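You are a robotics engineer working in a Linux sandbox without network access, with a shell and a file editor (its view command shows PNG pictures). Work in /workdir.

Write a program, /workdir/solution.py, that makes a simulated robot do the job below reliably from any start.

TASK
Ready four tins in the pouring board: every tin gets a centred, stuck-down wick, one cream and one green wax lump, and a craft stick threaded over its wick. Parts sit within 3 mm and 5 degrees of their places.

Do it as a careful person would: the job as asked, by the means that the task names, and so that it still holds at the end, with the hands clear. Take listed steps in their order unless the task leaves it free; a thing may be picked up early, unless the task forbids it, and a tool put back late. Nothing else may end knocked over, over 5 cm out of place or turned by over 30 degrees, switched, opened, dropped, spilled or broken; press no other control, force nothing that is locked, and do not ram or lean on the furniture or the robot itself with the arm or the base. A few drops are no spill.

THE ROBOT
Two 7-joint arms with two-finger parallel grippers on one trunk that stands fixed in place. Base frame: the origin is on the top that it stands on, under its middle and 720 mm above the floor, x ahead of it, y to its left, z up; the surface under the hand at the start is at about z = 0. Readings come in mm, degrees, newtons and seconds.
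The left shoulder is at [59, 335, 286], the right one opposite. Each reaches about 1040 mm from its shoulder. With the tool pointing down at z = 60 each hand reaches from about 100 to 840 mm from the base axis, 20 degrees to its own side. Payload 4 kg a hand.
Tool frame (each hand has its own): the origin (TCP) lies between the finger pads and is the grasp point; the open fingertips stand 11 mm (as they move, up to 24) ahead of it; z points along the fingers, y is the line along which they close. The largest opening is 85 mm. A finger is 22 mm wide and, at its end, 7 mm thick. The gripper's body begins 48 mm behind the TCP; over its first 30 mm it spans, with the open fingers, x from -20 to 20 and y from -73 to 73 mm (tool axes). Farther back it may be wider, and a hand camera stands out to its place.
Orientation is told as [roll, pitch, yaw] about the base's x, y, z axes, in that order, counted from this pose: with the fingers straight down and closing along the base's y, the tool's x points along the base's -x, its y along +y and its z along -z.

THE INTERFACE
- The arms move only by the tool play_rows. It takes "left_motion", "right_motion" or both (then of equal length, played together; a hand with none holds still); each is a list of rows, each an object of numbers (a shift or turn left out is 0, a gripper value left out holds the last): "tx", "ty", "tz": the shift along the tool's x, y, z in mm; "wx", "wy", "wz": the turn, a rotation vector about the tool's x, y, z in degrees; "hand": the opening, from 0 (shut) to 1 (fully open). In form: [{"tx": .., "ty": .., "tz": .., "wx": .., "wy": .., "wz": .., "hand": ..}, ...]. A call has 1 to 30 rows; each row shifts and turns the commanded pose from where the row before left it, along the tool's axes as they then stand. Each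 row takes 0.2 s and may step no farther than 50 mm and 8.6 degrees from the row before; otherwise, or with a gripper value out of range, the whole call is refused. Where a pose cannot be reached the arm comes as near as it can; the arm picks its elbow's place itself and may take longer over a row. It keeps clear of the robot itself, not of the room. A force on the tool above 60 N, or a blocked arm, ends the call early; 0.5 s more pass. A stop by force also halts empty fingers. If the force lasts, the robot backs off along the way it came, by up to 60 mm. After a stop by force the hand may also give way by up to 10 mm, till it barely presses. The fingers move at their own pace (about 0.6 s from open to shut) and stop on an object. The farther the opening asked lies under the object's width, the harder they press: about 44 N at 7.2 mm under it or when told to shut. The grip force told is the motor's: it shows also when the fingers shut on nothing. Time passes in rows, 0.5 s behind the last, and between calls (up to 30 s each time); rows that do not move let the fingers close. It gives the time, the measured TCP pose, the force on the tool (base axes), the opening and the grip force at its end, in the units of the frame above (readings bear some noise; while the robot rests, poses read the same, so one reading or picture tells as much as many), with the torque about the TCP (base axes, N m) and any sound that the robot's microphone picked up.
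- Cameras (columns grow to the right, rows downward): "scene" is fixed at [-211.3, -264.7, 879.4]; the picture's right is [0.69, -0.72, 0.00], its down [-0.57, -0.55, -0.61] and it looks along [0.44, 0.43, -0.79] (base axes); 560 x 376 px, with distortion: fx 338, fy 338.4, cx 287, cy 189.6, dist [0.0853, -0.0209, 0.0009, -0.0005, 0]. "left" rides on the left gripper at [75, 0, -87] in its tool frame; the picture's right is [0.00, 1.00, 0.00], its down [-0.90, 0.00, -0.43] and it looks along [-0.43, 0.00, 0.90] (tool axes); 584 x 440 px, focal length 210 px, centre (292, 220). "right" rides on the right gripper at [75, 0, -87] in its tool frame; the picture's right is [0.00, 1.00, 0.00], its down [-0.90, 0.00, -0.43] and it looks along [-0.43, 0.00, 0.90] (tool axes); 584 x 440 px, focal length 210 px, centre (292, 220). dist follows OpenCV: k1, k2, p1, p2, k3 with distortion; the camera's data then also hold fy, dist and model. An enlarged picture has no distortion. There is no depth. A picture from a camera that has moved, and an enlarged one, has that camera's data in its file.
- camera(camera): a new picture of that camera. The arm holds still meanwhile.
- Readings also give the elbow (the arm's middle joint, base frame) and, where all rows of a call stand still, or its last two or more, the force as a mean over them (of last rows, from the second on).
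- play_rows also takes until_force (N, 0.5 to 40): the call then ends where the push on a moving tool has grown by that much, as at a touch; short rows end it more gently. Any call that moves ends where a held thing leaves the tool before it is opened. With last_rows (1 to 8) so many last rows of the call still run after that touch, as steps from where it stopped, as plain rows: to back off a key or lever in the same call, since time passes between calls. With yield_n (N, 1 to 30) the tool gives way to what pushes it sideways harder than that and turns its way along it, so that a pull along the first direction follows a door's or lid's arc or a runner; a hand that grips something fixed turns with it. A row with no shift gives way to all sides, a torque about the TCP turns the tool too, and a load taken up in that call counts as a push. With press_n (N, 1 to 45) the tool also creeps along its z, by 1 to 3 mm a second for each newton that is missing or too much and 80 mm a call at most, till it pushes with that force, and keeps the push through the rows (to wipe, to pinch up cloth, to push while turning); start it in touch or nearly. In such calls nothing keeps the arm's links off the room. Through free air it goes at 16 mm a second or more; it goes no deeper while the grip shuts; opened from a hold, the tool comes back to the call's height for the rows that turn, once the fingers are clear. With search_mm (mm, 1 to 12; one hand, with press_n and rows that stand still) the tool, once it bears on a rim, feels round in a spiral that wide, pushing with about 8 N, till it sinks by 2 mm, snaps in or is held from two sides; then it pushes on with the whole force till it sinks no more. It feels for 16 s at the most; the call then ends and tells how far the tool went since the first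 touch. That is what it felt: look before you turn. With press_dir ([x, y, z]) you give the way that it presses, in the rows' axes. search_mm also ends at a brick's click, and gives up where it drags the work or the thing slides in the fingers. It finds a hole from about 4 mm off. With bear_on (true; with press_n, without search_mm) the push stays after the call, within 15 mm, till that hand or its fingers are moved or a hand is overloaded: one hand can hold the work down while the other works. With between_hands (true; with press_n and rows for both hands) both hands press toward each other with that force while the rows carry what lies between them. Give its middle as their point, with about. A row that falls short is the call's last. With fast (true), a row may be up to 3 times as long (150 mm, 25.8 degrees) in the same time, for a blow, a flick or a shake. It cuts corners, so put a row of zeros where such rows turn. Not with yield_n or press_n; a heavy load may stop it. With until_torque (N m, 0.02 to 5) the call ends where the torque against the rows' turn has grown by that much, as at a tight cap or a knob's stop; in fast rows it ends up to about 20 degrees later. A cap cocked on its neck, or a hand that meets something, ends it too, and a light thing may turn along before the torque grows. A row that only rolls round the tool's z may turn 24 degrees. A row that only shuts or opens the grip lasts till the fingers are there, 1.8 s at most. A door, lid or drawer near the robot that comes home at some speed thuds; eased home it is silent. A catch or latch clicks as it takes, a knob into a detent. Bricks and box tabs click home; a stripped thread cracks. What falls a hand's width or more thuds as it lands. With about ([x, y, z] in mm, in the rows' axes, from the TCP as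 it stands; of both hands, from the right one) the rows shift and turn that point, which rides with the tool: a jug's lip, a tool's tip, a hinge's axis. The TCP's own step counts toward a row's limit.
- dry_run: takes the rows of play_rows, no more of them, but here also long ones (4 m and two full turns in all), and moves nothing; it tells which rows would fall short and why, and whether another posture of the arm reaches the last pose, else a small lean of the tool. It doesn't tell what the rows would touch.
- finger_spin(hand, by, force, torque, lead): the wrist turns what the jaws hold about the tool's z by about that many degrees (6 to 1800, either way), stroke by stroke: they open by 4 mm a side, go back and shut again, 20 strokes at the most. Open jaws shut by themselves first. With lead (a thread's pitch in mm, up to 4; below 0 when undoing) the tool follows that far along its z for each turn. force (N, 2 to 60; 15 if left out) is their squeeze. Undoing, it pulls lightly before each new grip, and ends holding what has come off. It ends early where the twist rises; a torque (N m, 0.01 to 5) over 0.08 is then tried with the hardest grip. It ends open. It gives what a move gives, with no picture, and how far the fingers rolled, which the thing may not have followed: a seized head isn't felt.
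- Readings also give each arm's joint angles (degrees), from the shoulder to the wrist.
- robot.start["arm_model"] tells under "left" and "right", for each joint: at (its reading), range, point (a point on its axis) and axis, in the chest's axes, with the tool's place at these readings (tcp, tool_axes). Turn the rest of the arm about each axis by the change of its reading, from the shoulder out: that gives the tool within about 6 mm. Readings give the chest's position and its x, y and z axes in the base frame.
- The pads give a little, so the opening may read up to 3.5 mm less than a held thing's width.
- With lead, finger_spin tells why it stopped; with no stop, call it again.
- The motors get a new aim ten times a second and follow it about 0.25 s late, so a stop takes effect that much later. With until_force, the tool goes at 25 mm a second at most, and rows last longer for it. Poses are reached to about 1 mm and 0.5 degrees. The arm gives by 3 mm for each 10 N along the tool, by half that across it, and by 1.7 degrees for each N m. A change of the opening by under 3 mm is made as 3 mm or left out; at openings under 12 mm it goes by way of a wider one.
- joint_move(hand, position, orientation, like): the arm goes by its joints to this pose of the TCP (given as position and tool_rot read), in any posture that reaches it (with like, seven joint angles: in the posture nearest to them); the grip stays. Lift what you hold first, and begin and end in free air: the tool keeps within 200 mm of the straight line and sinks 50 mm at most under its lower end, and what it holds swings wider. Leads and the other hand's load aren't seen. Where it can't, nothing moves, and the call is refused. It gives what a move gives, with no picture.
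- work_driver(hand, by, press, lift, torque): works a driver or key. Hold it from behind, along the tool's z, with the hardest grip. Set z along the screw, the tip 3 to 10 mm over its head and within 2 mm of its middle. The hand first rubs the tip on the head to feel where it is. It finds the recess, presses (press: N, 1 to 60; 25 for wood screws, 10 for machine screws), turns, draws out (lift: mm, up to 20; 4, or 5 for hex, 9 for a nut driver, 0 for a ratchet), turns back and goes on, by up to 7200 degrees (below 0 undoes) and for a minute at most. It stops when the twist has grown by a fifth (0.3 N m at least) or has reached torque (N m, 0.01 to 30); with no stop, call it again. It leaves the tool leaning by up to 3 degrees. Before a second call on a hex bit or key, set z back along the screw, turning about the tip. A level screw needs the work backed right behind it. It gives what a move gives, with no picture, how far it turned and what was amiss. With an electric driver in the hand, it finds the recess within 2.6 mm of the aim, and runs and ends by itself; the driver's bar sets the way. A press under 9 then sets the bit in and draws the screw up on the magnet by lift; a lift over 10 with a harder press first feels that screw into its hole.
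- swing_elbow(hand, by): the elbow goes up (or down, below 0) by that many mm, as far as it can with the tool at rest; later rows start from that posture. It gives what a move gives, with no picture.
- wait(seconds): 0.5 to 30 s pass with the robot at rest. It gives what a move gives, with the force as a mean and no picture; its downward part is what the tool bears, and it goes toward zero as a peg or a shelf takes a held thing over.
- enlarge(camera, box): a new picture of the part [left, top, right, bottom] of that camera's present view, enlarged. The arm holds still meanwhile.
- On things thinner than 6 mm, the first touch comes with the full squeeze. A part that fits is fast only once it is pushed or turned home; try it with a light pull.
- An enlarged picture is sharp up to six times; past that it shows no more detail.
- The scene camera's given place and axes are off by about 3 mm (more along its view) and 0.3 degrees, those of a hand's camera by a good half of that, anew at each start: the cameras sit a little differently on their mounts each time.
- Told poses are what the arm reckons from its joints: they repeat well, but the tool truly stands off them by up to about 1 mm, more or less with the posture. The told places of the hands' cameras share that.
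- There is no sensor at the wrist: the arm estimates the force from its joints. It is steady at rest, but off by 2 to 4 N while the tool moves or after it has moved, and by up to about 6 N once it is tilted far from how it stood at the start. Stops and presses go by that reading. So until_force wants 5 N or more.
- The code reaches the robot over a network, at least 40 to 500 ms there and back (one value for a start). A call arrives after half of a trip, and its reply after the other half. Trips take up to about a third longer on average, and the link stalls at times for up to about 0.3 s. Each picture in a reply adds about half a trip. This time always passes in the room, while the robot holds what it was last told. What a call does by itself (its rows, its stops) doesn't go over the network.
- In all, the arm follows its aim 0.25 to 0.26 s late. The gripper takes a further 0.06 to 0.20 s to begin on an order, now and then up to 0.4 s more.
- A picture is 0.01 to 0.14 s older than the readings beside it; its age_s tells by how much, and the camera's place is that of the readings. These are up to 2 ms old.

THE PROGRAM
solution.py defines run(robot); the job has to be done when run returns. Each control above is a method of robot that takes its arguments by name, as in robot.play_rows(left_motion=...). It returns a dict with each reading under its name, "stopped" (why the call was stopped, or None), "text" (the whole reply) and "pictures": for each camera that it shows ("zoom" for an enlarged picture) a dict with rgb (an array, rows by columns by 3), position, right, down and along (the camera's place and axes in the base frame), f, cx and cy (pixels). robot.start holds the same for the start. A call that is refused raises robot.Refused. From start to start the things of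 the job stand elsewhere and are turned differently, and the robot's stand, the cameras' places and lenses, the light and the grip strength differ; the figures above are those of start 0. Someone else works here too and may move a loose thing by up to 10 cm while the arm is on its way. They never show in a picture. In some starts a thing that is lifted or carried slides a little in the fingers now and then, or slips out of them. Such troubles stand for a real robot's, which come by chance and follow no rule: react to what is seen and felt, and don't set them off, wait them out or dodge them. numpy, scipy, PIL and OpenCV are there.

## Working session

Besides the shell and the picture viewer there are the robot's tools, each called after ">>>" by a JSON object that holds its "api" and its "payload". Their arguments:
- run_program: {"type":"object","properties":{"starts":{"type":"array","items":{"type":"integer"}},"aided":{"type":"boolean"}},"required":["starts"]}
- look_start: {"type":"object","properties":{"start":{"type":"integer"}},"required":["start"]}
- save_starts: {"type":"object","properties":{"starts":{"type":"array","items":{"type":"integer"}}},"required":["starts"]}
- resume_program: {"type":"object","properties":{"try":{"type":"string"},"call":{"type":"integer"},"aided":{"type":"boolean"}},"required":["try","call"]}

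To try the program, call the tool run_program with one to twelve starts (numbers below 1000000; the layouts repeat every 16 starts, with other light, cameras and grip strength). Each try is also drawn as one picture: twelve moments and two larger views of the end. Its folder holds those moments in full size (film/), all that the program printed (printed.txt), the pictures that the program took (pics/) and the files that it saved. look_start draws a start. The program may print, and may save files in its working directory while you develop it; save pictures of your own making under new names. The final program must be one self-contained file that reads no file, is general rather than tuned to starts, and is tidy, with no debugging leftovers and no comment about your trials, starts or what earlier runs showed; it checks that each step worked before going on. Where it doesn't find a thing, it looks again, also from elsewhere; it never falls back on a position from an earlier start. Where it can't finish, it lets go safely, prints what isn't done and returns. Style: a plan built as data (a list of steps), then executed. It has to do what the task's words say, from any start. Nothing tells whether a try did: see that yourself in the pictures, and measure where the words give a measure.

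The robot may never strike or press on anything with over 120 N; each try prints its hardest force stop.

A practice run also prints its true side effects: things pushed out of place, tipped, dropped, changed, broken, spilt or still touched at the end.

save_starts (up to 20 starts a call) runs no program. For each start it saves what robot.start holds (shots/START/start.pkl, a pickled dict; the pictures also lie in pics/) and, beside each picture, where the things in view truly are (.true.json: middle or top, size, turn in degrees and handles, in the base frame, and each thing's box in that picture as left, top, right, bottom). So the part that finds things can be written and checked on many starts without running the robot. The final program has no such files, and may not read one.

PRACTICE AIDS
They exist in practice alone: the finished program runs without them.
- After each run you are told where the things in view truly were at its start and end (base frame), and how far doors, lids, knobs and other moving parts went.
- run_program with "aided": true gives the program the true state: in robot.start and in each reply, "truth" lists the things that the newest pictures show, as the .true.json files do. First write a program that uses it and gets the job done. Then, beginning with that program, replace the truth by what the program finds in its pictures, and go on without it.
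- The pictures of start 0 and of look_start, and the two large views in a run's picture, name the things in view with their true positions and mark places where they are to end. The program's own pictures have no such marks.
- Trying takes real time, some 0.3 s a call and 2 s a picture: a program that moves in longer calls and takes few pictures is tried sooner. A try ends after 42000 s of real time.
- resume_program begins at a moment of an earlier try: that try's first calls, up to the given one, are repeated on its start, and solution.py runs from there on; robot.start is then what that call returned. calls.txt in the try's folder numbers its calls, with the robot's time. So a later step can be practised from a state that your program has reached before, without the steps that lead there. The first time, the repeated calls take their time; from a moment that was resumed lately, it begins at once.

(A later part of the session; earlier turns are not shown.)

```bash
cd /workdir && cat src/50_things.py src/60_room.py
```

```text
# ------------------------------------------------------------------ the things and their looks

def ring(radius, heights, half_x=0.0, half_y=0.0):
    """Points round a rectangle grown by a radius, at each of some heights."""
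    angles = np.radians(np.arange(2.5, 360, 5))
    cos, sin = np.cos(angles), np.sin(angles)
    return np.vstack([np.column_stack([radius * cos + half_x * np.sign(cos),
                                       radius * sin + half_y * np.sign(sin), 0 * cos + z])
                      for z in heights])


def rounded_cube(half, height, radius):
    layers = [ring(radius * np.cos(a), [radius * (1 - np.sin(a)), height - radius * (1 - np.sin(a))],
                   half - radius, half - radius) for a in np.radians([0, 30, 60, 90])]
    return np.vstack(layers)[1::3]


def lighter(tone):
    return 1.5 * tone[..., 2]


def less_red(tone):
    return -2.5 * tone[..., 0]


def redder(tone):
    return 3.3 * tone[..., 0]


def less_yellow(tone):
    return 1.5 * tone[..., 1].clip(-0.8, 0.0)


def less_silver(tone):
    return 3.5 * np.hypot(tone[..., 0] - 0.15, (tone[..., 1] - 0.15).clip(-0.8, 0))


def less_grey(tone):
    return 4.0 * np.hypot(tone[..., 0] - 0.17, (tone[..., 1] + 0.05).clip(-0.7))


def less_cream(tone):
    return 5.0 * np.hypot(tone[..., 0] - 0.18, 0.5 * tone[..., 1]) - 0.5 * tone[..., 2]


def less_pale_wood(tone):
    return 2.0 * np.hypot(tone[..., 0] - 0.24, tone[..., 1] + 0.1) - tone[..., 2]


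def paler(tone):
    return 1.5 * (tone[..., 1] + tone[..., 2])


@dataclass(eq=False)
class Kind:
    """A kind of thing and how it looks."""
    name: str
    count: int
    footprint: tuple    # half length, half width and the radius by which both are grown
    height: float
    period: float       # the turn after which it looks the same; 0 if it is round
    rests_at: tuple     # heights of what it may stand on, the usual one first
    tones: tuple        # the lowest and the highest tone of its top
    parts: list         # convex clouds, each with a measure that rises outwards at its outline
    proof: float        # the share of its outline that has to be seen


LUMP_CLOUD = rounded_cube(8.05, 17.2, 2.4)
RIM = (ring(28.45, [31.5, 40]), less_yellow)
RECESS = (ring(31, [17]), paler)
FOOT = (ring(7.55, [0.8]), less_silver)
STALK = (np.vstack([ring(1.33, [8, 65.6]), ring(0.7, [66.8])]), less_grey)
BOARD = Kind("board", 1, (160, 45, 0), 17, 180, (0,), ((0.26, -0.5, -0.35), (0.55, -0.1, 2)),
             [(ring(0, [0, 17], 160, 45.1)[::18], less_red)], 0.6)
TIN = Kind("tin", 4, (0, 0, 29.5), 40, 0, (0,), ((-0.1, -9, -9), (9, -0.85, 9)),
           [(np.vstack([ring(28.9, [0]), ring(29.6, [31]), RIM[0]]), less_yellow)], 0.55)
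WICK = Kind("wick", 4, (0, 0, 7.5), 67, 0, (4, 0), ((0.03, -0.15, -0.6), (0.3, 0.35, 2)),
            [FOOT, STALK], 0.6)
CREAM = Kind("cream lump", 4, (7, 7, 1), 17, 90, (0, 6), ((0.03, -0.15, 0.12), (0.3, 0.35, 2)),
             [(LUMP_CLOUD, less_cream)], 0.74)
GREEN = Kind("green lump", 4, (7, 7, 1), 17, 90, (0, 6), ((-9, -9, -9), (-0.15, -0.15, 2)),
             [(LUMP_CLOUD, redder)], 0.6)
STICK = Kind("stick", 4, (48, 0, 9), 2, 180, (14, 0), ((0.04, -0.27, 0.0), (0.34, 0.2, 2)),
             [(ring(9.1, [1.8], 47.8), less_pale_wood), (ring(2.4, [1.8]), lighter)], 0.75)
KINDS = (BOARD, TIN, STICK, WICK, GREEN, CREAM)
SLOTS = (-114.0, -38.0, 38.0, 114.0)


@dataclass(eq=False)
class Thing:
    kind: Kind
    pose: np.ndarray
    support: float = 1.0
    slot: int = None

    @property
    def cloud(self):
        return carry(self.pose, np.vstack([points for points, _ in self.kind.parts]))

    @property
    def middle(self):
        return carry(self.pose, (0, 0, self.kind.height / 2))

    @property
    def upright(self):
        """The pose it would have if it did not lean."""
        return pose(*self.middle - (0, 0, self.kind.height / 2), heading(self.pose))

    def block(self):
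        return Block(*self.middle[:2], heading(self.pose), *self.kind.footprint,
                     self.middle[2] + self.kind.height / 2)

    def seen_at(self, at):
        """Take over a pose, in that of its like forms which is nearest to the old one."""
        turn = heading(self.pose) - heading(at)
        self.pose = at @ pose(yaw=turn - wrapped(turn, self.kind.period or 1e-6))


def outline(view, at, cloud, count):
    """Points of a convex cloud that lie along its outline in a view, with the outward normals."""
    pixels = view.pixels(carry(at, cloud))
    hull = cv2.convexHull(pixels.astype(np.float32), returnPoints=False)[:, 0]
    following = np.roll(hull, -1)
    sides = pixels[following] - pixels[hull]
    run = np.cumsum(length(sides) + 1e-9)
    stops = (np.arange(count) + 0.5) * run[-1] / count
    side = np.searchsorted(run, stops)
    left = ((run[side] - stops) / (length(sides)[side] + 1e-9))[:, None]
    points = cloud[hull[side]] * left + cloud[following[side]] * (1 - left)
    return points, unit(sides[side][:, ::-1] * [1, -1])


def nearest_edges(image, pixels, normals, reach):
    """Along each normal, the place where the image rises most steeply, and by how much."""
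    offsets = np.arange(-np.ceil(reach) - 2, np.ceil(reach) + 2.1, 0.5)
    profiles = sample(image, pixels[:, None] + offsets[:, None] * normals[:, None])
    rise, offsets = profiles[:, 6:] - profiles[:, :-6], offsets[4:-4]
    before, here, after = rise[:, :-2], rise[:, 1:-1], rise[:, 2:]
    peaks = np.where((here >= before) & (here > after), here, 0).clip(0)
    best = np.arange(len(pixels)), np.argmax(np.sqrt(peaks) / (1 + (offsets / reach) ** 2), axis=1)
    curve = np.maximum(2 * here[best] - before[best] - after[best], 1e-6)
    offset = offsets[best[1]] + np.clip(0.25 * (after[best] - before[best]) / curve, -0.5, 0.5)
    return pixels + offset[:, None] * normals, peaks[best]


def fit(parts, guess, views, freedom, reach=5.0, camera=None, visible=None):
    """Lay the parts' outlines on the edges in the views.

    freedom tells how far each of the pose's six numbers may be off. With a camera, its seat is
    fitted too. Gives the pose and the share of the outline in sight that lies on an edge.
    """
    spread = np.r_[freedom, MOUNT_SPREAD if camera else []] + 1e-4
    state = np.r_[np.zeros(6), camera.mount_error if camera else []]
    support = 0.0

    def misses(values, matches):
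        at = guess @ twisted(values[:6])
        return np.concatenate([
            np.sum((view.pixels(carry(at, points), view.told @ twisted(values[6:]) if camera else None)
                    - edges) * normals, axis=1) for view, points, normals, edges in matches])

    for share in (1, 0.6, 0.3, 0.1, 0):
        at = guess @ twisted(state[:6])
        matches, widths, in_sight = [], [], 0
        for view, (cloud, change) in itertools.product(views, parts):
            count = int(np.clip(np.ptp(cloud, axis=0).max() * 2, 40, 240))
            points, normals = outline(view, at, cloud, count)
            seen = view.shows(carry(at, points))
            if visible:
                seen &= visible(view.pose[:3, 3], carry(at, points))
            if seen.any():
                width = max(3.0, share * reach * view.scale(at[:3, 3]))
                edges, rise = nearest_edges(view.image(change), view.pixels(carry(at, points[seen])),
                                            normals[seen], width)
                clear = rise > 0.15
                matches.append((view, points[seen][clear], normals[seen][clear], edges[clear]))
                widths += [width / 3] * clear.sum()
                in_sight += seen.sum()
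        if len(widths) < 10:
            return guess, 0.0
        for _ in range(4):
            miss = misses(state, matches)
            slopes = np.array([misses(state + step, matches) - miss
                               for step in 0.01 * np.eye(len(state))]) / 0.01
            weighted = slopes * 0.5 / (1 + (miss / widths) ** 2) ** 2
            state -= np.linalg.solve(weighted @ slopes.T + np.diag(spread ** -2),
                                     weighted @ miss + state / spread ** 2)
        support = np.sum(np.abs(misses(state, matches)) < 1.5) / in_sight
        if camera:
            camera.mount_error = state[6:].copy()
    return guess @ twisted(state[:6]), support


def stencil(kind, yaw, cell):
    """A filter that answers to a kind's footprint with a border of another colour round it."""
    half_x, half_y, radius = kind.footprint
    size = cell * np.ceil((np.hypot(half_x, half_y) + radius + 12) / cell)
    x, y, _ = np.moveaxis(np.abs(grid_of(pose(yaw=-yaw), size, size, cell)), 2, 0)
    out = np.hypot((x - half_x).clip(0), (y - half_y).clip(0)) - radius
    inside, border = out <= 0, (out > 5) & (out < 12)
    return (inside / inside.sum() - border / border.sum()).astype(np.float32)


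def likely_places(kind, view, around, span, allowed):
    """Poses near a point where a view shows a patch with a kind's colour and footprint."""
    half_x, half_y, radius = kind.footprint
    cell, rest = 2.0 + half_x // 48, kind.rests_at[0]
    cells = grid_of(pose(*around[:2]), span + half_x, span + half_x, cell,
                    rest + (0 if kind is WICK else 0.7 * kind.height))
    patch, seen = view.from_above(cv2.inRange(view.tone, *np.array(kind.tones)) > 0, cells)
    if patch.sum() * cell ** 2 < (half_x + radius) * (half_y + radius):
        return
    yaws = np.arange(0, 180, 5) if kind.period == 180 else [0]
    scores = np.array([cv2.filter2D(patch, -1, stencil(kind, yaw, cell),
                                    borderType=cv2.BORDER_CONSTANT) for yaw in yaws])
    best = scores.max(axis=0) * seen
    likely = best > 0.3
    if likely.any():
        best[likely] *= allowed(cells[likely])
    for _ in range(3 * kind.count):
        index = np.unravel_index(np.argmax(best), best.shape)
        if best[index] <= 0.3:
            return
        at = pose(*cells[index][:2], rest, yaws[np.argmax(scores[:, index[0], index[1]])])
        yield at
        beyond = np.abs(carry(inverse(at), cells)[..., :2]) - (half_x, half_y)
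        best[beyond.max(axis=-1) < 1.5 * radius + 4] = 0


def spot(kind, view, around, span, allowed):
    """The things of a kind that a view shows near a point, at allowed places."""
    found = []
    for at in likely_places(kind, view, around, span, allowed):
        freedom = [8, 8, np.ptp(kind.rests_at) / 2, 0, 0, 20 if kind.period else 0]
        fits = [fit(kind.parts, at @ pose(yaw=turn), [view], freedom, 4 + kind.footprint[2] / 4)
                for turn in ((0, 30, 60) if kind.period == 90 else (0,))]
        thing = Thing(kind, *max(fits, key=lambda result: result[1]))
        if thing.support > kind.proof and view.shows(thing.cloud).mean() > 0.7:
            found.append(thing)
    return found


# ------------------------------------------------------------------ the workplace

class Room:
    """What is known of the table and of all that stands on it."""

    def __init__(self):
        self.table, self.half_size = pose(), (0.0, 0.0)
        self.fixtures = ROBOT_POSTS + [Block(x, y, 0, 0, 0, 52, 345) for x, y, _ in SHOULDERS.values()]
        self.things = []

    def blocks(self, ignore=()):
        return self.fixtures + [thing.block() for thing in self.things if thing not in ignore]

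    def on_table(self, points, margin):
        """Which points lie on the table, that far from its edges and from all that is fixed."""
        inside = np.abs(carry(inverse(self.table), points)[..., :2]) < np.array(self.half_size) - margin
        probes = np.concatenate([points * [1, 1, 0], np.zeros(points.shape[:-1] + (1,))], axis=-1)
        return inside.all(axis=-1) & (block_gaps(probes[..., None, :], self.fixtures) > margin)

    def loose(self, kind):
        return [thing for thing in self.things if thing.kind is kind and thing.slot is None]

    def lacks(self, kind):
        return sum(thing.kind is kind for thing in self.things) < kind.count

    def in_slot(self, slot):
        return [thing for thing in self.things if thing.slot == slot]

    def move_board(self, board, at):
        """Take over a new pose of the board, for what stands in it too."""
        before = inverse(board.pose)
        board.seen_at(at)
        for thing in self.things:
            if thing.slot is not None:
                thing.pose = board.pose @ before @ thing.pose

    def note(self, view, around, span, kinds=KINDS):
        """Bring the list of things up to date with a view. Gives those that it shows."""
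        eye, shown = view.pose[:3, 3], []

        def allowed(points):
            fronts = [thing.block() for thing in self.things if thing.kind in (TIN, STICK, WICK)
                      and kind is not BOARD and (thing in shown or thing.slot is not None)]
            rays = points[:, None] + (eye - points)[:, None] * np.linspace(0, 0.8, 14)[:, None] ** 2
            probes = np.dstack([rays, np.zeros(rays.shape[:2])])
            return self.on_table(points, -8) & (block_gaps(probes, self.fixtures[4:]) > -8) & (
                block_gaps(probes, self.fixtures[:4] + fronts) > 1)

        for kind in kinds:
            for seen in spot(kind, view, around, span, allowed):
                same = [thing for thing in self.loose(kind) if kind is BOARD
                        or apart(thing.pose, seen.pose) < 10 + kind.footprint[2]]
                if not same:
                    self.things.append(seen)
                elif kind is BOARD:
                    self.move_board(same[0], seen.pose)
                else:
                    same[0].seen_at(seen.pose)
                shown += same[:1] or [seen]
        mask = view.table_mask()
        for thing in [thing for kind in kinds[1:] for thing in self.loose(kind) if thing not in shown]:
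            if view.from_above(mask, grid_of(thing.pose, 6, 6, 3, thing.pose[2, 3]))[0].mean() > 0.8:
                self.things.remove(thing)
        return shown


class Workplace:
    """Both arms in the room, and the ways in which they look about."""

    def __init__(self, robot):
        self.link, self.room = Link(robot), Room()
        left, right = self.arms = [Arm(self.link, self.room, side) for side in SHOULDERS]
        left.partner, right.partner = right, left
        self.overviews = []

    @staticmethod
    def perch(arm, bearing):
        """A pose high up and close to the arm's own base."""
        return pose(*arm.linkage.shoulder[:2], yaw=bearing) @ pose(260, 0, 450) @ FINGERS_DOWN

    def map_room(self):
        """Draw both hands in and up, look all round, and note the walls and the card."""
        for arm in self.arms:
            out = arm.tool[:2, 3] - arm.linkage.shoulder[:2]
            bearing = np.degrees(np.arctan2(out[1], out[0]))
            perch = self.perch(arm, np.clip(bearing, 0, 20) if arm.side == "left" else bearing)
            drawn_in = frame(arm.tool[:3, :3], perch[:3, 3])
            arm.move((raised(arm.aim, 40), 40, WIDEST), (drawn_in, 45))
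            if abs(arm.joints[2]) > 45:
                self.link.call("swing_elbow", hand=arm.side, by=300)
        views = []
        for arm in self.arms:
            posture = arm.linkage.postures(frame(self.perch(arm, 20)[:3, :3], arm.aim[:3, 3]))[0]
            own = []
            for roll in np.array([120, 0, -120]) * (1 if arm.joints[6] > 0 else -1):
                posture[6] = roll
                if own:
                    arm.move((arm.linkage.tool(posture), 40))
                else:
                    arm.joint_move(arm.linkage.tool(posture), posture)
                own.append(arm.camera.take())
            arm.camera.learn_table_tone(own)
            views += own
        self.room.table, self.room.half_size, fixtures = map_table(views)
        self.room.fixtures += fixtures
        self.overviews = views
        for arm in self.arms:
            arm.rest = self.resting_posture(arm)

    def resting_posture(self, arm):
        """Up and out of the other arm's way, as far to its own side as the walls allow."""
        rest = arm.joints
        out = arm.tool[:2, 3] - arm.linkage.shoulder[:2]
        outward = np.sign(arm.linkage.shoulder[1])
        for bearing in np.arange(np.degrees(np.arctan2(out[1], out[0])), 100 * outward, 8 * outward):
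            posture = arm.linkage.postures(self.perch(arm, bearing))[0]
            spheres = arm.linkage.spheres(posture[None], hand_spheres(WIDEST))
            if block_gaps(spheres, self.room.fixtures)[0] < 30:
                break
            rest = posture
        return rest

    def viewpoint(self, arm, point, distance, headings=range(0, 360, 30), aside=5.0):
        """The cost, pose and posture with which an arm best looks down on a point."""
        best = (np.inf, None, None)
        for slant, yaw in itertools.product((0, 15, -15, 30, -30, 45, -45), headings):
            tool = (pose(*point, yaw, slant) @ FINGERS_DOWN
                    @ pose(*(distance * np.tan(np.radians(aside)), 0, -distance) - CAMERA_MOUNT[:3, 3]))
            if 6 * abs(slant) < best[0]:
                cost, posture = arm.posture_for([tool], arm.opening, margin=15, beat=best[0])
                best = min(best, (cost + 6 * abs(slant), tool, posture), key=lambda view: view[0])
        return best

    def look_over(self, point, distance):
        """Look down on a point with the arm that does it best, and note what is there."""
        options = [(arm, *self.viewpoint(arm, point, distance)) for arm in self.arms]
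        arm, _, tool, posture = min(options, key=lambda option: option[1] + 150 * option[0].resting)
        if tool is None:
            return
        arm.travel(tool, posture)
        for left in (30, 262):
            view = arm.camera.take([left, 15, left + 292, 235])
            ray = view.pose[:3, :3] @ np.r_[(PICTURE_SIZE / 2 - view.centre) / view.focal, 1]
            self.room.note(view, view.pose[:3, 3] + unit(ray) * distance * 1.2, 0.85 * distance)

    def search(self, kinds, near=None):
        """Look over the table, and once more from nearer, till all things of these kinds are known."""
        room = self.room
        half_x, half_y = room.half_size
        for distance, pitch in ((470, 340), (300, 210)):
            points = carry(room.table, list(itertools.product(
                np.linspace(0.6 * pitch - half_x, half_x - 0.7 * pitch, round(2 * half_x / pitch)),
                np.arange(half_y - 0.7 * pitch, -half_y, -pitch), [0])))
            points = [point for point in points
                      if room.on_table(point, -60) and length(point - (300, 200, 0)) < 850]
            here = points[0] if near is None else near
            while points and any(map(room.lacks, kinds)):
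                point = points.pop(int(np.argmin(length(np.array(points) - here))))
                self.look_over(point, distance)
                here = (here + point) / 2 if near is None else near

    def calibrate(self, arm):
        """Find how an arm's camera sits on its mount, by looking at one thing from all sides."""
        camera, shoulder = arm.camera, arm.linkage.shoulder
        marks = sorted((thing for kind in (BOARD, TIN, STICK) for thing in self.room.loose(kind)),
                       key=lambda thing: abs(length((thing.middle - shoulder)[:2]) - 420)
                       + 300 * (not self.room.on_table(thing.middle, 150)))
        for mark in marks[:4]:
            if camera.calibrated:
                return
            bearing = np.degrees(np.arctan2(*(mark.middle - shoulder)[1::-1]))
            side = np.sign(wrapped(heading(arm.tool) - bearing)) or 1
            views = []
            for turn, distance, aside in ((90, 210, 0), (90, 210, 20), (0, 330, 13),
                                          (-90, 210, 20), (-90, 210, 0)):
                _, tool, posture = self.viewpoint(arm, mark.middle, distance,
                                                  [bearing + side * turn], aside)
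                if tool is not None:
                    arm.travel(tool, posture)
                    views.append(camera.close_up(mark.cloud))
            if len(views) >= 4:
                freedom = (5, 5, 0.4, 0.05, 0.05, 5 if mark.kind.period else 0)
                level = min(mark.kind.rests_at, key=lambda height: abs(height - mark.pose[2, 3]))
                guess = pose(*mark.pose[:2, 3], level, heading(mark.pose))
                _, support = fit(mark.kind.parts, guess, views, freedom, camera=camera)
                camera.calibrated = support > 0.7 and all(abs(camera.mount_error) < 3 * MOUNT_SPREAD)
                camera.mount_error *= camera.calibrated
```

```bash
cd /workdir && cat src/70_job.py; cat dev/full.py dev/spy.py dev/load.py
```

```text
# ------------------------------------------------------------------ handling

RECESS_FLOOR, TIN_FLOOR, TIN_RIM = 8.0, 11.0, 48.0
CARRY_HEIGHT = 95.0
LUMP_RADIUS = 16.7
ANY_TURN = tuple(range(0, 360, 15))

# Where the tool stands in a held thing's frame, how unwelcome that is, and the turns
# against its place with which the thing may then be put down.
Grip = namedtuple("Grip", "tool cost turns")
# The thing's width, the openings to take it and to let it go, its place in a slot, and its grips.
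Handling = namedtuple("Handling", "width open_to let_go place grips")


def grips(height, width, tilts, turns, depth=None, aside=0.0):
    """Grips in which the pads, that far from their tips, meet the thing at a height."""
    back = 0.0 if depth is None else fingertip(width) - depth
    return [Grip(pose(aside, 0, height, pitch=tilt) @ FINGERS_DOWN @ pose(z=-back),
                 5 * abs(tilt) + 2 * max(0, tilt) + 20 * max(0, aside), turns) for tilt in tilts]


# A lump is held off its middle, so that the fingers fit into the tin's mouth.
LUMP_GRIPS = grips(5, 16, [0], (0,), 0, -12.5) + grips(5, 16, [0], (180,), 0, 12.5)
LUMP_RELAY_GRIPS = [grip for tilt in (0, -20, 20, -35, 35, -48, -60)
                    for grip in grips(9 + abs(tilt) / 8, 16, [tilt], ANY_TURN, 5)]
HANDLING = {
    TIN: Handling(58.9, 78, 70, pose(z=RECESS_FLOOR),
                  grips(25, 59, (0, -15, 15, -30, 30, -45, -58), ANY_TURN, 7)),
    WICK: Handling(2.4, 20, 14, pose(z=TIN_FLOOR), grips(56, 2, (0, -15, 15, -30, 30), ANY_TURN, 9)),
    CREAM: Handling(16, 27, 19, pose(yaw=180) @ pose(LUMP_RADIUS, 0, TIN_FLOOR), LUMP_GRIPS),
    GREEN: Handling(16, 27, 19, pose(LUMP_RADIUS, 0, TIN_FLOOR), LUMP_GRIPS),
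    STICK: Handling(18, 29, 23, pose(z=TIN_RIM, yaw=90), grips(1, 18, (0, -12, 12), (0, 180), 4, -4)),
}


class Moved(Trouble):
    """A thing is not where it was seen before."""


# How an arm gets to a tool pose: the thing's turn, the first pose on the way and the posture there.
Approach = namedtuple("Approach", "cost turn start posture")
NO_APPROACH = Approach(np.inf, None, None, None)
Transfer = namedtuple("Transfer", "cost arm thing grip approach")
NO_TRANSFER = Transfer(np.inf, None, None, None, None)


def cheaper(first, second):
    return second if second.cost < first.cost else first


def hover(at, grip):
    """The tool pose over a thing's pose at which that thing would clear all others."""
    return raised(at @ grip, CARRY_HEIGHT - at[2, 3])


def overhead(tool):
    """The pose from which the camera looks straight down on what lies under the tool."""
    return tool @ pose(-CAMERA_MOUNT[0, 3])


def best_approach(arm, at, grip, turns, opening, ignore, look_first=False):
    """The best way for an arm to come down on a thing's pose with a grip."""
    best = NO_APPROACH
    for turn in turns:
        turned = at @ pose(yaw=turn)
        way = [hover(turned, grip), turned @ grip]
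        ways = [(way, 60 * look_first)]
        if look_first and lean(way[0]) < 5:
            ways.insert(0, ([overhead(way[0])] + way, 0))
        for poses, extra in ways:
            cost, posture = arm.posture_for(poses, opening, ignore, beat=best.cost - extra)
            best = cheaper(best, Approach(cost + extra, turn, poses[0], posture))
    return best


class Hands(Workplace):
    """Taking things, keeping track of them in the fingers, and putting them down."""

    def __init__(self, robot):
        super().__init__(robot)
        self.holder = self.held = self.in_hand = None

    def measure(self, thing, views):
        """Fit a loose thing's pose to close pictures."""
        kind = thing.kind
        turn = 8 if kind.period else 0
        at, support = fit(kind.parts, thing.upright, views, (4, 4, 3, 0.1, 0.1, turn))
        if support < 0.85 and kind.period:
            leaning = fit(kind.parts, thing.pose, views, (4, 4, 3, 20, 20, turn))
            if leaning[1] > support + 0.1:
                at, support = leaning
        if support < 0.5:
            raise Moved(f"the {kind.name} is not as it was seen")
        thing.pose, thing.support = at, support

    def take(self, transfer):
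        """Look at a thing once more, grip it and lift it."""
        _, arm, thing, grip, approach = transfer
        kind, handling = thing.kind, HANDLING[thing.kind]

        def grasp():
            return thing.upright @ pose(yaw=approach.turn) @ grip.tool

        def just_above():
            lowest = carry(grasp(), hand_spheres(handling.open_to)[:12, :3])[:, 2].min()
            return raised(grasp(), thing.block().top + 12 - lowest)

        def confirm():
            if thing not in shown or apart(planned, grasp()) > 12:
                raise Moved(f"the {kind.name} is not where it was seen")
            if arm.posture_for([just_above(), grasp()], handling.open_to, [thing], 0.5)[1] is None:
                raise Moved(f"something stands too near the {kind.name}")

        planned, level = grasp(), lean(thing.pose) < 6
        arm.grip(handling.open_to)
        arm.travel(approach.start, approach.posture)
        shown = self.room.note(arm.camera.take(), thing.middle, 150)
        if thing not in shown and thing in self.room.things:
            self.room.things.remove(thing)
        confirm()
        views = [arm.camera.close_up(thing.cloud)]
        self.measure(thing, views)
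        arm.move((hover(thing.upright @ pose(yaw=approach.turn), grip.tool), 30), (just_above(), 25))
        views.append(arm.camera.close_up(thing.cloud))
        before = thing.pose
        self.measure(thing, views[1:])
        thing.pose = before
        self.measure(thing, views)
        if level and lean(thing.pose) >= 6:
            raise Moved(f"the {kind.name} leans")
        confirm()
        arm.move((just_above(), 5))
        goal = grasp()
        if arm.move((goal, 5), until_force=9):
            goal = raised(arm.aim, 1.5)
            if goal[2, 3] - grasp()[2, 3] > 5:
                raise Moved(f"the fingers met something beside the {kind.name}")
        arm.settle(goal, within=0.4)
        arm.grip(max(0, handling.width - 7.5))
        in_hand = inverse(arm.tool) @ thing.pose @ pose(yaw=approach.turn)
        if not 0.8 * handling.width < arm.opening < 1.4 * handling.width + 1:
            raise Moved(f"the fingers missed the {kind.name}")
        self.room.things.remove(thing)
        in_hand[1, 3] = 0
        self.hold(arm, thing, in_hand)
        arm.move((raised(arm.aim, 5), 1.3), (raised(arm.aim, CARRY_HEIGHT - thing.pose[2, 3]), 25))

    def hold(self, arm, thing, in_hand):
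        self.holder, self.held, self.in_hand = arm, thing, in_hand
        points = Thing(thing.kind, in_hand).cloud[::9]
        arm.load = np.column_stack([points, np.full(len(points), 3.0)])

    def forget_held(self):
        self.holder.load = np.zeros((0, 4))
        self.holder = self.held = self.in_hand = None

    def check_hold(self):
        """See how the held thing sits in the fingers."""
        arm, thing = self.holder, self.held
        if arm.opening < 0.8 * HANDLING[thing.kind].width:
            raise Dropped("it slipped out of the fingers")
        thing.pose = arm.tool @ self.in_hand
        view = arm.camera.close_up(thing.cloud)
        turn = 2 if thing.kind.period else 0
        at, thing.support = fit(thing.kind.parts, thing.pose, [view], (2, 0.4, 2, 0.5, 3, turn))
        self.hold(arm, thing, inverse(arm.tool) @ at)

    def tool_for(self, at):
        """The tool pose that brings the held thing to a pose."""
        return at @ inverse(self.in_hand)

    def bring(self, at, step=25.0, within=0.3):
        """Carry the held thing straight to a pose, and exactly."""
        self.holder.move((self.tool_for(at), step))
        self.holder.settle(self.tool_for(at), self.in_hand[:3, 3], within)

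    def let_go(self, opening, slot=None):
        """Open the fingers where the held thing stands, and draw the hand up and away."""
        arm, thing = self.holder, self.held
        thing.pose, thing.slot = arm.tool @ self.in_hand, slot
        above = raised(arm.tool, CARRY_HEIGHT - thing.pose[2, 3])
        arm.grip(opening)
        self.forget_held()
        self.room.things.append(thing)
        arm.move((raised(arm.aim, above[2, 3] - arm.aim[2, 3]), 12))
        return thing

    def free_spots(self):
        """Places of bare table with room for a hand round them."""
        room = self.room
        points = grid_of(room.table, *room.half_size, 10.0)
        bare = bare_table(self.overviews, points).astype(np.uint8)
        points = points[::3, ::3][cv2.distanceTransform(bare, cv2.DIST_L2, 3)[::3, ::3] > 5.5]
        probes = np.column_stack([points, np.zeros(len(points))])[:, None]
        return points[room.on_table(points, 90) & (block_gaps(probes, room.blocks()) > 65)]

    def set_aside(self, takers):
        """Put the held thing on the bare table, where one of these arms can take it well."""
        arm, handling = self.holder, HANDLING[self.held.kind]
        spots = self.free_spots()

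        def off_range(other):
            return (np.abs(length(spots[:, :2] - other.linkage.shoulder[:2]) - 480) - 150).clip(0)

        costs = (np.min([off_range(taker) for taker in takers], axis=0) + off_range(arm)
                 + 0.1 * length(spots - arm.tool[:3, 3]))
        carried = Thing(self.held.kind, arm.tool @ self.in_hand).upright
        self.in_hand = inverse(arm.tool) @ carried
        for point in spots[np.argsort(costs)[:60:3]]:
            approach = best_approach(arm, pose(*point), inverse(self.in_hand), ANY_TURN,
                                     handling.open_to, ())
            if approach.cost < 250:
                at = pose(*point, approach.turn)
                arm.travel(approach.start, approach.posture)
                self.bring(raised(at, 12), within=2)
                arm.touch(14, step=2)
                return self.let_go(handling.open_to)
        raise Trouble("there is no free place on the table")


# ------------------------------------------------------------------ the job

class Job(Hands):
    """The steps that ready the tins."""

    @property
    def board(self):
        if self.room.lacks(BOARD):
            raise Trouble("the board was not found")
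        return self.room.loose(BOARD)[0]

    def place_of(self, kind, slot):
        """Where a thing of a kind belongs in a slot."""
        at = self.board.pose @ pose(SLOTS[slot]) @ HANDLING[kind].place
        return pose(*at[:3, 3], heading(at))

    def way_in(self, arm, kind, slot, grip, turns):
        return best_approach(arm, self.place_of(kind, slot), grip, turns, HANDLING[kind].let_go,
                             self.room.in_slot(slot) + [self.board] * (kind is not TIN))

    def choose(self, kind, options, things):
        """The best transfer of one of the things, given arms and grips with what they cost."""
        best, turns = NO_TRANSFER, range(0, 360, kind.period or 15)
        for cost, arm, grip in sorted(options, key=lambda option: option[0]):
            for thing in things:
                if cost < best.cost:
                    approach = best_approach(arm, thing.upright, grip.tool, turns,
                                             HANDLING[kind].open_to, [thing], look_first=True)
                    best = cheaper(best, Transfer(cost + approach.cost, arm, thing, grip, approach))
        return best

    def fetch(self, kind, slot):
        """Take a thing of a kind and carry it over its place. Gives its turn against that place."""
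        if not self.room.loose(kind):
            self.search([kind])
        things = self.room.loose(kind)
        if not things:
            raise Trouble(f"no {kind.name} was found")
        options = [(grip.cost + 100 * arm.resting + 100 * (not arm.camera.calibrated)
                    + self.way_in(arm, kind, slot, grip.tool, grip.turns).cost, arm, grip)
                   for arm in self.arms for grip in HANDLING[kind].grips]
        takers = [arm for cost, arm, _ in options if cost < np.inf]
        if not takers:
            raise Trouble("no arm reaches that recess")
        transfer = self.choose(kind, options, [thing for thing in things if lean(thing.pose) < 6])
        relay = transfer.arm is None
        if relay:
            spare = LUMP_RELAY_GRIPS if kind in (CREAM, GREEN) else HANDLING[kind].grips
            transfer = self.choose(kind, [(grip.cost + 100 * arm.resting, arm, grip)
                                          for arm in self.arms for grip in spare], things)
        if transfer.arm is None:
            raise Trouble(f"no {kind.name} can be reached")
        self.calibrate(transfer.arm)
        self.take(transfer)
        if relay:
            self.set_aside(takers)
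            raise Moved(f"the {kind.name} was set down for a better grip")
        return self.carry_over(kind, slot, transfer.grip)

    def carry_over(self, kind, slot, grip):
        arm = self.holder
        approach = self.way_in(arm, kind, slot, grip.tool, grip.turns)
        if approach.posture is None:
            raise Trouble("the way to the recess is not clear")
        arm.travel(approach.start, approach.posture)
        self.sight_board(arm, slot)
        self.check_hold()
        return approach.turn

    def sight_board(self, arm, slot):
        """Measure the board anew, from over a slot."""
        board, parts = self.board, list(BOARD.parts)
        for index, x in enumerate(SLOTS):
            cloud, change = RIM if self.room.in_slot(index) else RECESS
            parts.append((cloud + (x, 0, RECESS_FLOOR * bool(self.room.in_slot(index))), change))
        views = [arm.camera.take(), arm.camera.close_up(carry(board.pose, parts[1 + slot][0]), 18)]
        at, support = fit(parts, board.upright, views, (4, 4, 0.7, 0.1, 0.1, 3), 6)
        if support < 0.5:
            raise Trouble("the board is not where it was seen")
        self.room.move_board(board, at)
        board.support = support

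    def set_tin(self, kind, slot):
        turn = self.fetch(kind, slot)
        at = self.place_of(kind, slot) @ pose(yaw=turn)
        self.bring(raised(at, 13))
        self.holder.touch(17, force=10, step=1.5)
        sunk = (self.holder.tool @ self.in_hand)[2, 3] - at[2, 3]
        if sunk > 8.2:
            raise Trouble("the tin does not enter its recess")
        self.let_go(HANDLING[kind].let_go, slot)

    def press_tin(self, kind, slot):
        """Push a tin home, with the shut fingers on its floor."""
        floor = raised(self.place_of(kind, slot), TIN_FLOOR - RECESS_FLOOR)
        pushes = grips(0, 0, (0, -10, 10), ANY_TURN, 0)
        options = [(grip.cost + 100 * arm.resting, arm, grip) for arm in self.arms for grip in pushes]
        best = NO_TRANSFER
        for cost, arm, grip in sorted(options, key=lambda option: option[0]):
            if cost < best.cost:
                way = best_approach(arm, floor, grip.tool, grip.turns, 0,
                                    self.room.in_slot(slot) + [self.board])
                best = cheaper(best, Transfer(cost + way.cost, arm, None, grip, way))
        _, arm, _, grip, approach = best
        if arm is None:
            raise Trouble("no arm reaches into the tin")
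        arm.grip(0)
        arm.travel(approach.start, approach.posture)
        home = floor @ pose(yaw=approach.turn) @ grip.tool
        arm.move((raised(home, 48), 25))
        arm.settle(raised(home, 48), within=0.6)
        arm.touch(36, force=12, step=5)
        arm.touch(32, force=40, step=2)
        short = arm.tool[2, 3] - home[2, 3]
        print("pressed", round(short, 1))
        arm.move((approach.start, 20))

    def stick_wick(self, kind, slot):
        turn = self.fetch(kind, slot)
        arm, at = self.holder, self.place_of(kind, slot) @ pose(yaw=turn)
        self.bring(raised(at, 5))
        if not arm.touch(11):
            raise Trouble("the wick's foot does not meet the floor")
        pressed = raised(arm.aim, -5)
        arm.move(*[(pressed, 5)] * 16)
        self.inspect(arm, self.let_go(HANDLING[kind].let_go, slot))

    def lay_lump(self, kind, slot):
        turn = self.fetch(kind, slot)
        arm, place = self.holder, self.place_of(kind, slot)
        inward = place @ pose(-1.8, 0, 0, turn)
        self.bring(raised(inward, 70))
        self.bring(raised(inward, 42))
        if arm.move((self.tool_for(raised(inward, 5)), 5), until_force=7):
            raise Trouble("the lump does not pass into the tin")
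        self.bring(raised(place @ pose(yaw=turn), 4))
        arm.touch(4.5)
        self.inspect(arm, self.let_go(HANDLING[kind].let_go, slot))

    def thread_stick(self, kind, slot):
        turn = self.fetch(kind, slot)
        arm, at = self.holder, self.place_of(kind, slot) @ pose(yaw=turn)
        self.bring(raised(at, 33), within=0.2)
        arm.camera.close_up(carry(raised(at, 30), ring(8, [0])))
        arm.move((self.tool_for(raised(at, 24)), 1), until_force=6)
        arm.camera.close_up(carry(raised(at, 30), ring(8, [0])))
        arm.move((self.tool_for(raised(at, 0.5)), 3), until_force=6)
        self.inspect(arm, self.let_go(HANDLING[kind].let_go, slot))

    def inspect(self, arm, thing):
        rim = carry(self.place_of(TIN, thing.slot), ring(30, [0, 70]))
        arm.camera.close_up(rim)
        if arm.posture_for([arm.aim, overhead(arm.aim)], arm.opening)[1] is not None:
            arm.move((overhead(arm.aim), 30))
            arm.camera.close_up(rim)

    def survey(self, kind=None, slot=None):
        self.map_room()
        self.search(KINDS)

    def recover(self):
        """After a step went wrong: lift the hands clear and empty them."""
        for arm in self.arms:
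            if not arm.resting:
                if arm is not self.holder:
                    arm.grip(min(WIDEST, arm.opening + 8))
                arm.move((raised(arm.aim, max(0, 135 - arm.aim[2, 3])), 15))
        if self.holder:
            self.set_aside(self.arms)

    def perform(self, step):
        for _ in range(5):
            try:
                return step.action(self, step.kind, step.slot)
            except Trouble as trouble:
                print(f"{step.name}: {trouble}")
                if isinstance(trouble, Dropped):
                    self.forget_held()
                self.recover()


Step = namedtuple("Step", "name action kind slot", defaults=[None, None])


def make_plan():
    slots = range(len(SLOTS))
    plan = [Step("look over the table", Job.survey)]
    for slot in slots:
        plan += [Step(f"tin {slot + 1} into the board", Job.set_tin, TIN, slot),
                 Step(f"tin {slot + 1} pressed home", Job.press_tin, TIN, slot)]
    for kind, action in ((WICK, Job.stick_wick), (CREAM, Job.lay_lump), (GREEN, Job.lay_lump),
                         (STICK, Job.thread_stick)):
        plan += [Step(f"{kind.name} for tin {slot + 1}", action, kind, slot) for slot in slots]
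    return plan

NAMES={'pouring board':BOARD,'small gold tin':TIN,'sticky-footed wick':WICK,'soy wax lump':CREAM,'green wax lump':GREEN,'drilled craft stick':STICK}
np.set_printoptions(precision=1,suppress=True,linewidth=200)
def run(robot):
    import builtins
    spy=Spy(robot);lines=[];spy.extra['states']={}
    def log(*a): lines.append(f'[{len(spy.calls)} {spy.st["time"]:.0f}s] '+' '.join(map(str,a)))
    globals()['print']=lambda *a:(log('!!',*a),builtins.print(*a) if ':' in str(a[0]) else None)
    def wrap(name,after):
        f=getattr(Job,name)
        def g(self,*a,**k):
            r=f(self,*a,**k);after(self,r,*a);return r
        setattr(Job,name,g)
    wrap('measure',lambda j,r,t,v,*a:log('  measure',len(v),twist_of(t.pose),round(t.support,2)))
    wrap('take',lambda j,r,t,*a:log('  took',t.arm.side,'cost',round(t.cost),'grip',t.grip.cost,'open',t.arm.opening,'inhand',twist_of(t.grip.tool@j.in_hand)) or setattr(j,'g',t.grip))
    wrap('check_hold',lambda j,r,*a:log('  hold',twist_of(j.g.tool@j.in_hand),round(j.held.support,2)))
    wrap('sight_board',lambda j,r,*a:log('  board',twist_of(j.board.pose),round(j.board.support,2)))
    wrap('let_go',lambda j,r,*a:log('  let go',twist_of(inverse(j.place_of(r.kind,r.slot))@r.pose) if r.slot is not None else twist_of(r.pose)))
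    wrap('search',lambda j,r,*a:log('  found',[sum(t.kind is k for t in j.room.things) for k in KINDS]))
    job=Job(spy);plan=make_plan();first=0
    if 'RESUME' in globals():
        first,state=RESUME[0],pickle.loads(RESUME[1]);r=job.room
        r.table,r.half_size,fx,th,arms=state;r.fixtures=[Block(*b) for b in fx];r.things=[Thing(KINDS[k],p,1.,s) for k,p,s in th]
        for a,(rest,tone,err,cal) in zip(job.arms,arms): a.rest=rest;a.camera.table_tone=tone;a.camera.mount_error=err;a.camera.calibrated=cal
    try:
        for i,step in list(enumerate(plan))[first:globals().get('LAST',99)]:
            r=job.room
            spy.extra['states'][i]=(len(spy.calls),pickle.dumps((r.table,r.half_size,[tuple(b) for b in r.fixtures],[(KINDS.index(t.kind),t.pose,t.slot) for t in r.things],[(a.rest,a.camera.table_tone,a.camera.mount_error,a.camera.calibrated) for a in job.arms])))
            spy.tag=f'{i:02d} {step.name}';log(spy.tag);job.perform(step)
        if 'after' in globals(): spy.tag='after';after(job,spy,log)
    except Exception: traceback.print_exc()
    for a in job.arms: spy.extra[a.side]=(a.camera.table_tone,a.camera.mount_error);log(a.side,np.round(a.camera.mount_error,2).tolist())
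    open('log.txt','w').write('\n'.join(lines)+'\n');spy.save()

# ---- dev only: record every call
import pickle, traceback
class Spy:
    def __init__(s, robot):
        s.r = robot; s.start = robot.start; s.Refused = robot.Refused; s.log = []; s.calls = []; s.tag = ''
        s.st = {k: v for k, v in robot.start.items() if k != 'pictures'}; s.truth = robot.start.get('truth'); s.extra = {}
    def __getattr__(s, name):
        def call(**kw):
            rep = getattr(s.r, name)(**kw)
            s.truth = rep.get('truth', s.truth)
            if name in ('camera', 'enlarge'):
                s.log.append((s.tag, kw['camera'], list(rep['pictures'].values())[0], dict(s.st, call=len(s.calls) + 1), rep.get('truth')))
            else:
                s.st = {k: v for k, v in rep.items() if k != 'pictures'}
            s.calls.append((s.tag, name, kw, {k: v for k, v in rep.items() if k != 'pictures'}))
            return rep
        return call
    def save(s):
        for l in s.log: l[2]['rgb'] = cv2.imencode('.png', l[2]['rgb'])[1]
        pickle.dump(dict(log=s.log, calls=s.calls, extra=s.extra), open('spy.pkl', 'wb'))
import glob,pickle,sys,json,os
sys.path.insert(0,'/workdir/dev')
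from an import save
for _f in sorted(glob.glob('/workdir/src/[0-8]*.py')): exec(compile(open(_f).read(),_f,'exec'))
np.set_printoptions(precision=2,suppress=True,linewidth=200)
def robot_spheres(st):
    out=[]
    for h in ('left','right'):
        out.append(Linkage(h).spheres(np.array(st[h+'_joint angles'])[None],hand_spheres(min(85,st[h+'_opening'])))[0])
    return np.vstack(out)
def draw_block(im,b,cells,col):
    T=pose(b.x,b.y,0,b.yaw);hx,hy=b.half_x+b.radius,b.half_y+b.radius
    P=carry(T,[(hx,hy,0),(-hx,hy,0),(-hx,-hy,0),(hx,-hy,0)]);c=cells[1,0,0]-cells[0,0,0]
    cv2.polylines(im,[np.int32(np.round((P[:,1::-1]-cells[0,0,1::-1])/c))],True,col,1)
def load(r):
    d=pickle.load(open(f'/workdir/runs/{r}/spy.pkl','rb'))
    for l in d['log']: l[2]['rgb']=cv2.imdecode(l[2]['rgb'],1)
    return d
def views(d,tag=None,cams=None):
    if 'cams' not in d:
        d['cams']={h:Camera(None) for h in ('left','right')}
        for h,c in d['cams'].items():
            V=[View(p,c,robot_spheres(st)) for t,cc,p,st,tr in d['log'] if cc==h and t=='map']
            if V: c.learn_table_tone(V)
            if h in d['extra']: c.table_tone,c.mount_error=d['extra'][h]
    out=[]
    for i,(t,c,p,st,tr) in enumerate(d['log']):
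        if tag is None or (tag in t if isinstance(tag,str) else i in tag):
            v=View(p,d['cams'][c],robot_spheres(st));v.rgb=p['rgb'];v.st=st;v.truth=tr;v.tag=t;v.i=i;v.side=c
            r,pi,y=st[c+'_tool_rot'];v.tool=pose(*st[c+'_position'],y,pi,r)@TOLD_ZERO;out.append(v)
    return out
def overlay(v,things,im=None,col=(255,0,255),label=True):
    im=v.rgb.copy() if im is None else im
    for t in things:
        for cl,_ in t.kind.parts:
            P,_n=outline(v,t.pose,cl,60);px=v.pixels(carry(t.pose,P))
            for u in px: cv2.circle(im,tuple(np.int32(np.clip(u,-999,999)*8)),6,col,-1,cv2.LINE_AA,3)
        if label: cv2.putText(im,f'{t.kind.name[0]}{t.support*100:.0f}',tuple(np.int32(np.clip(px.max(0),10,[540,430]))),0,.4,(0,0,255),1)
    return im
```

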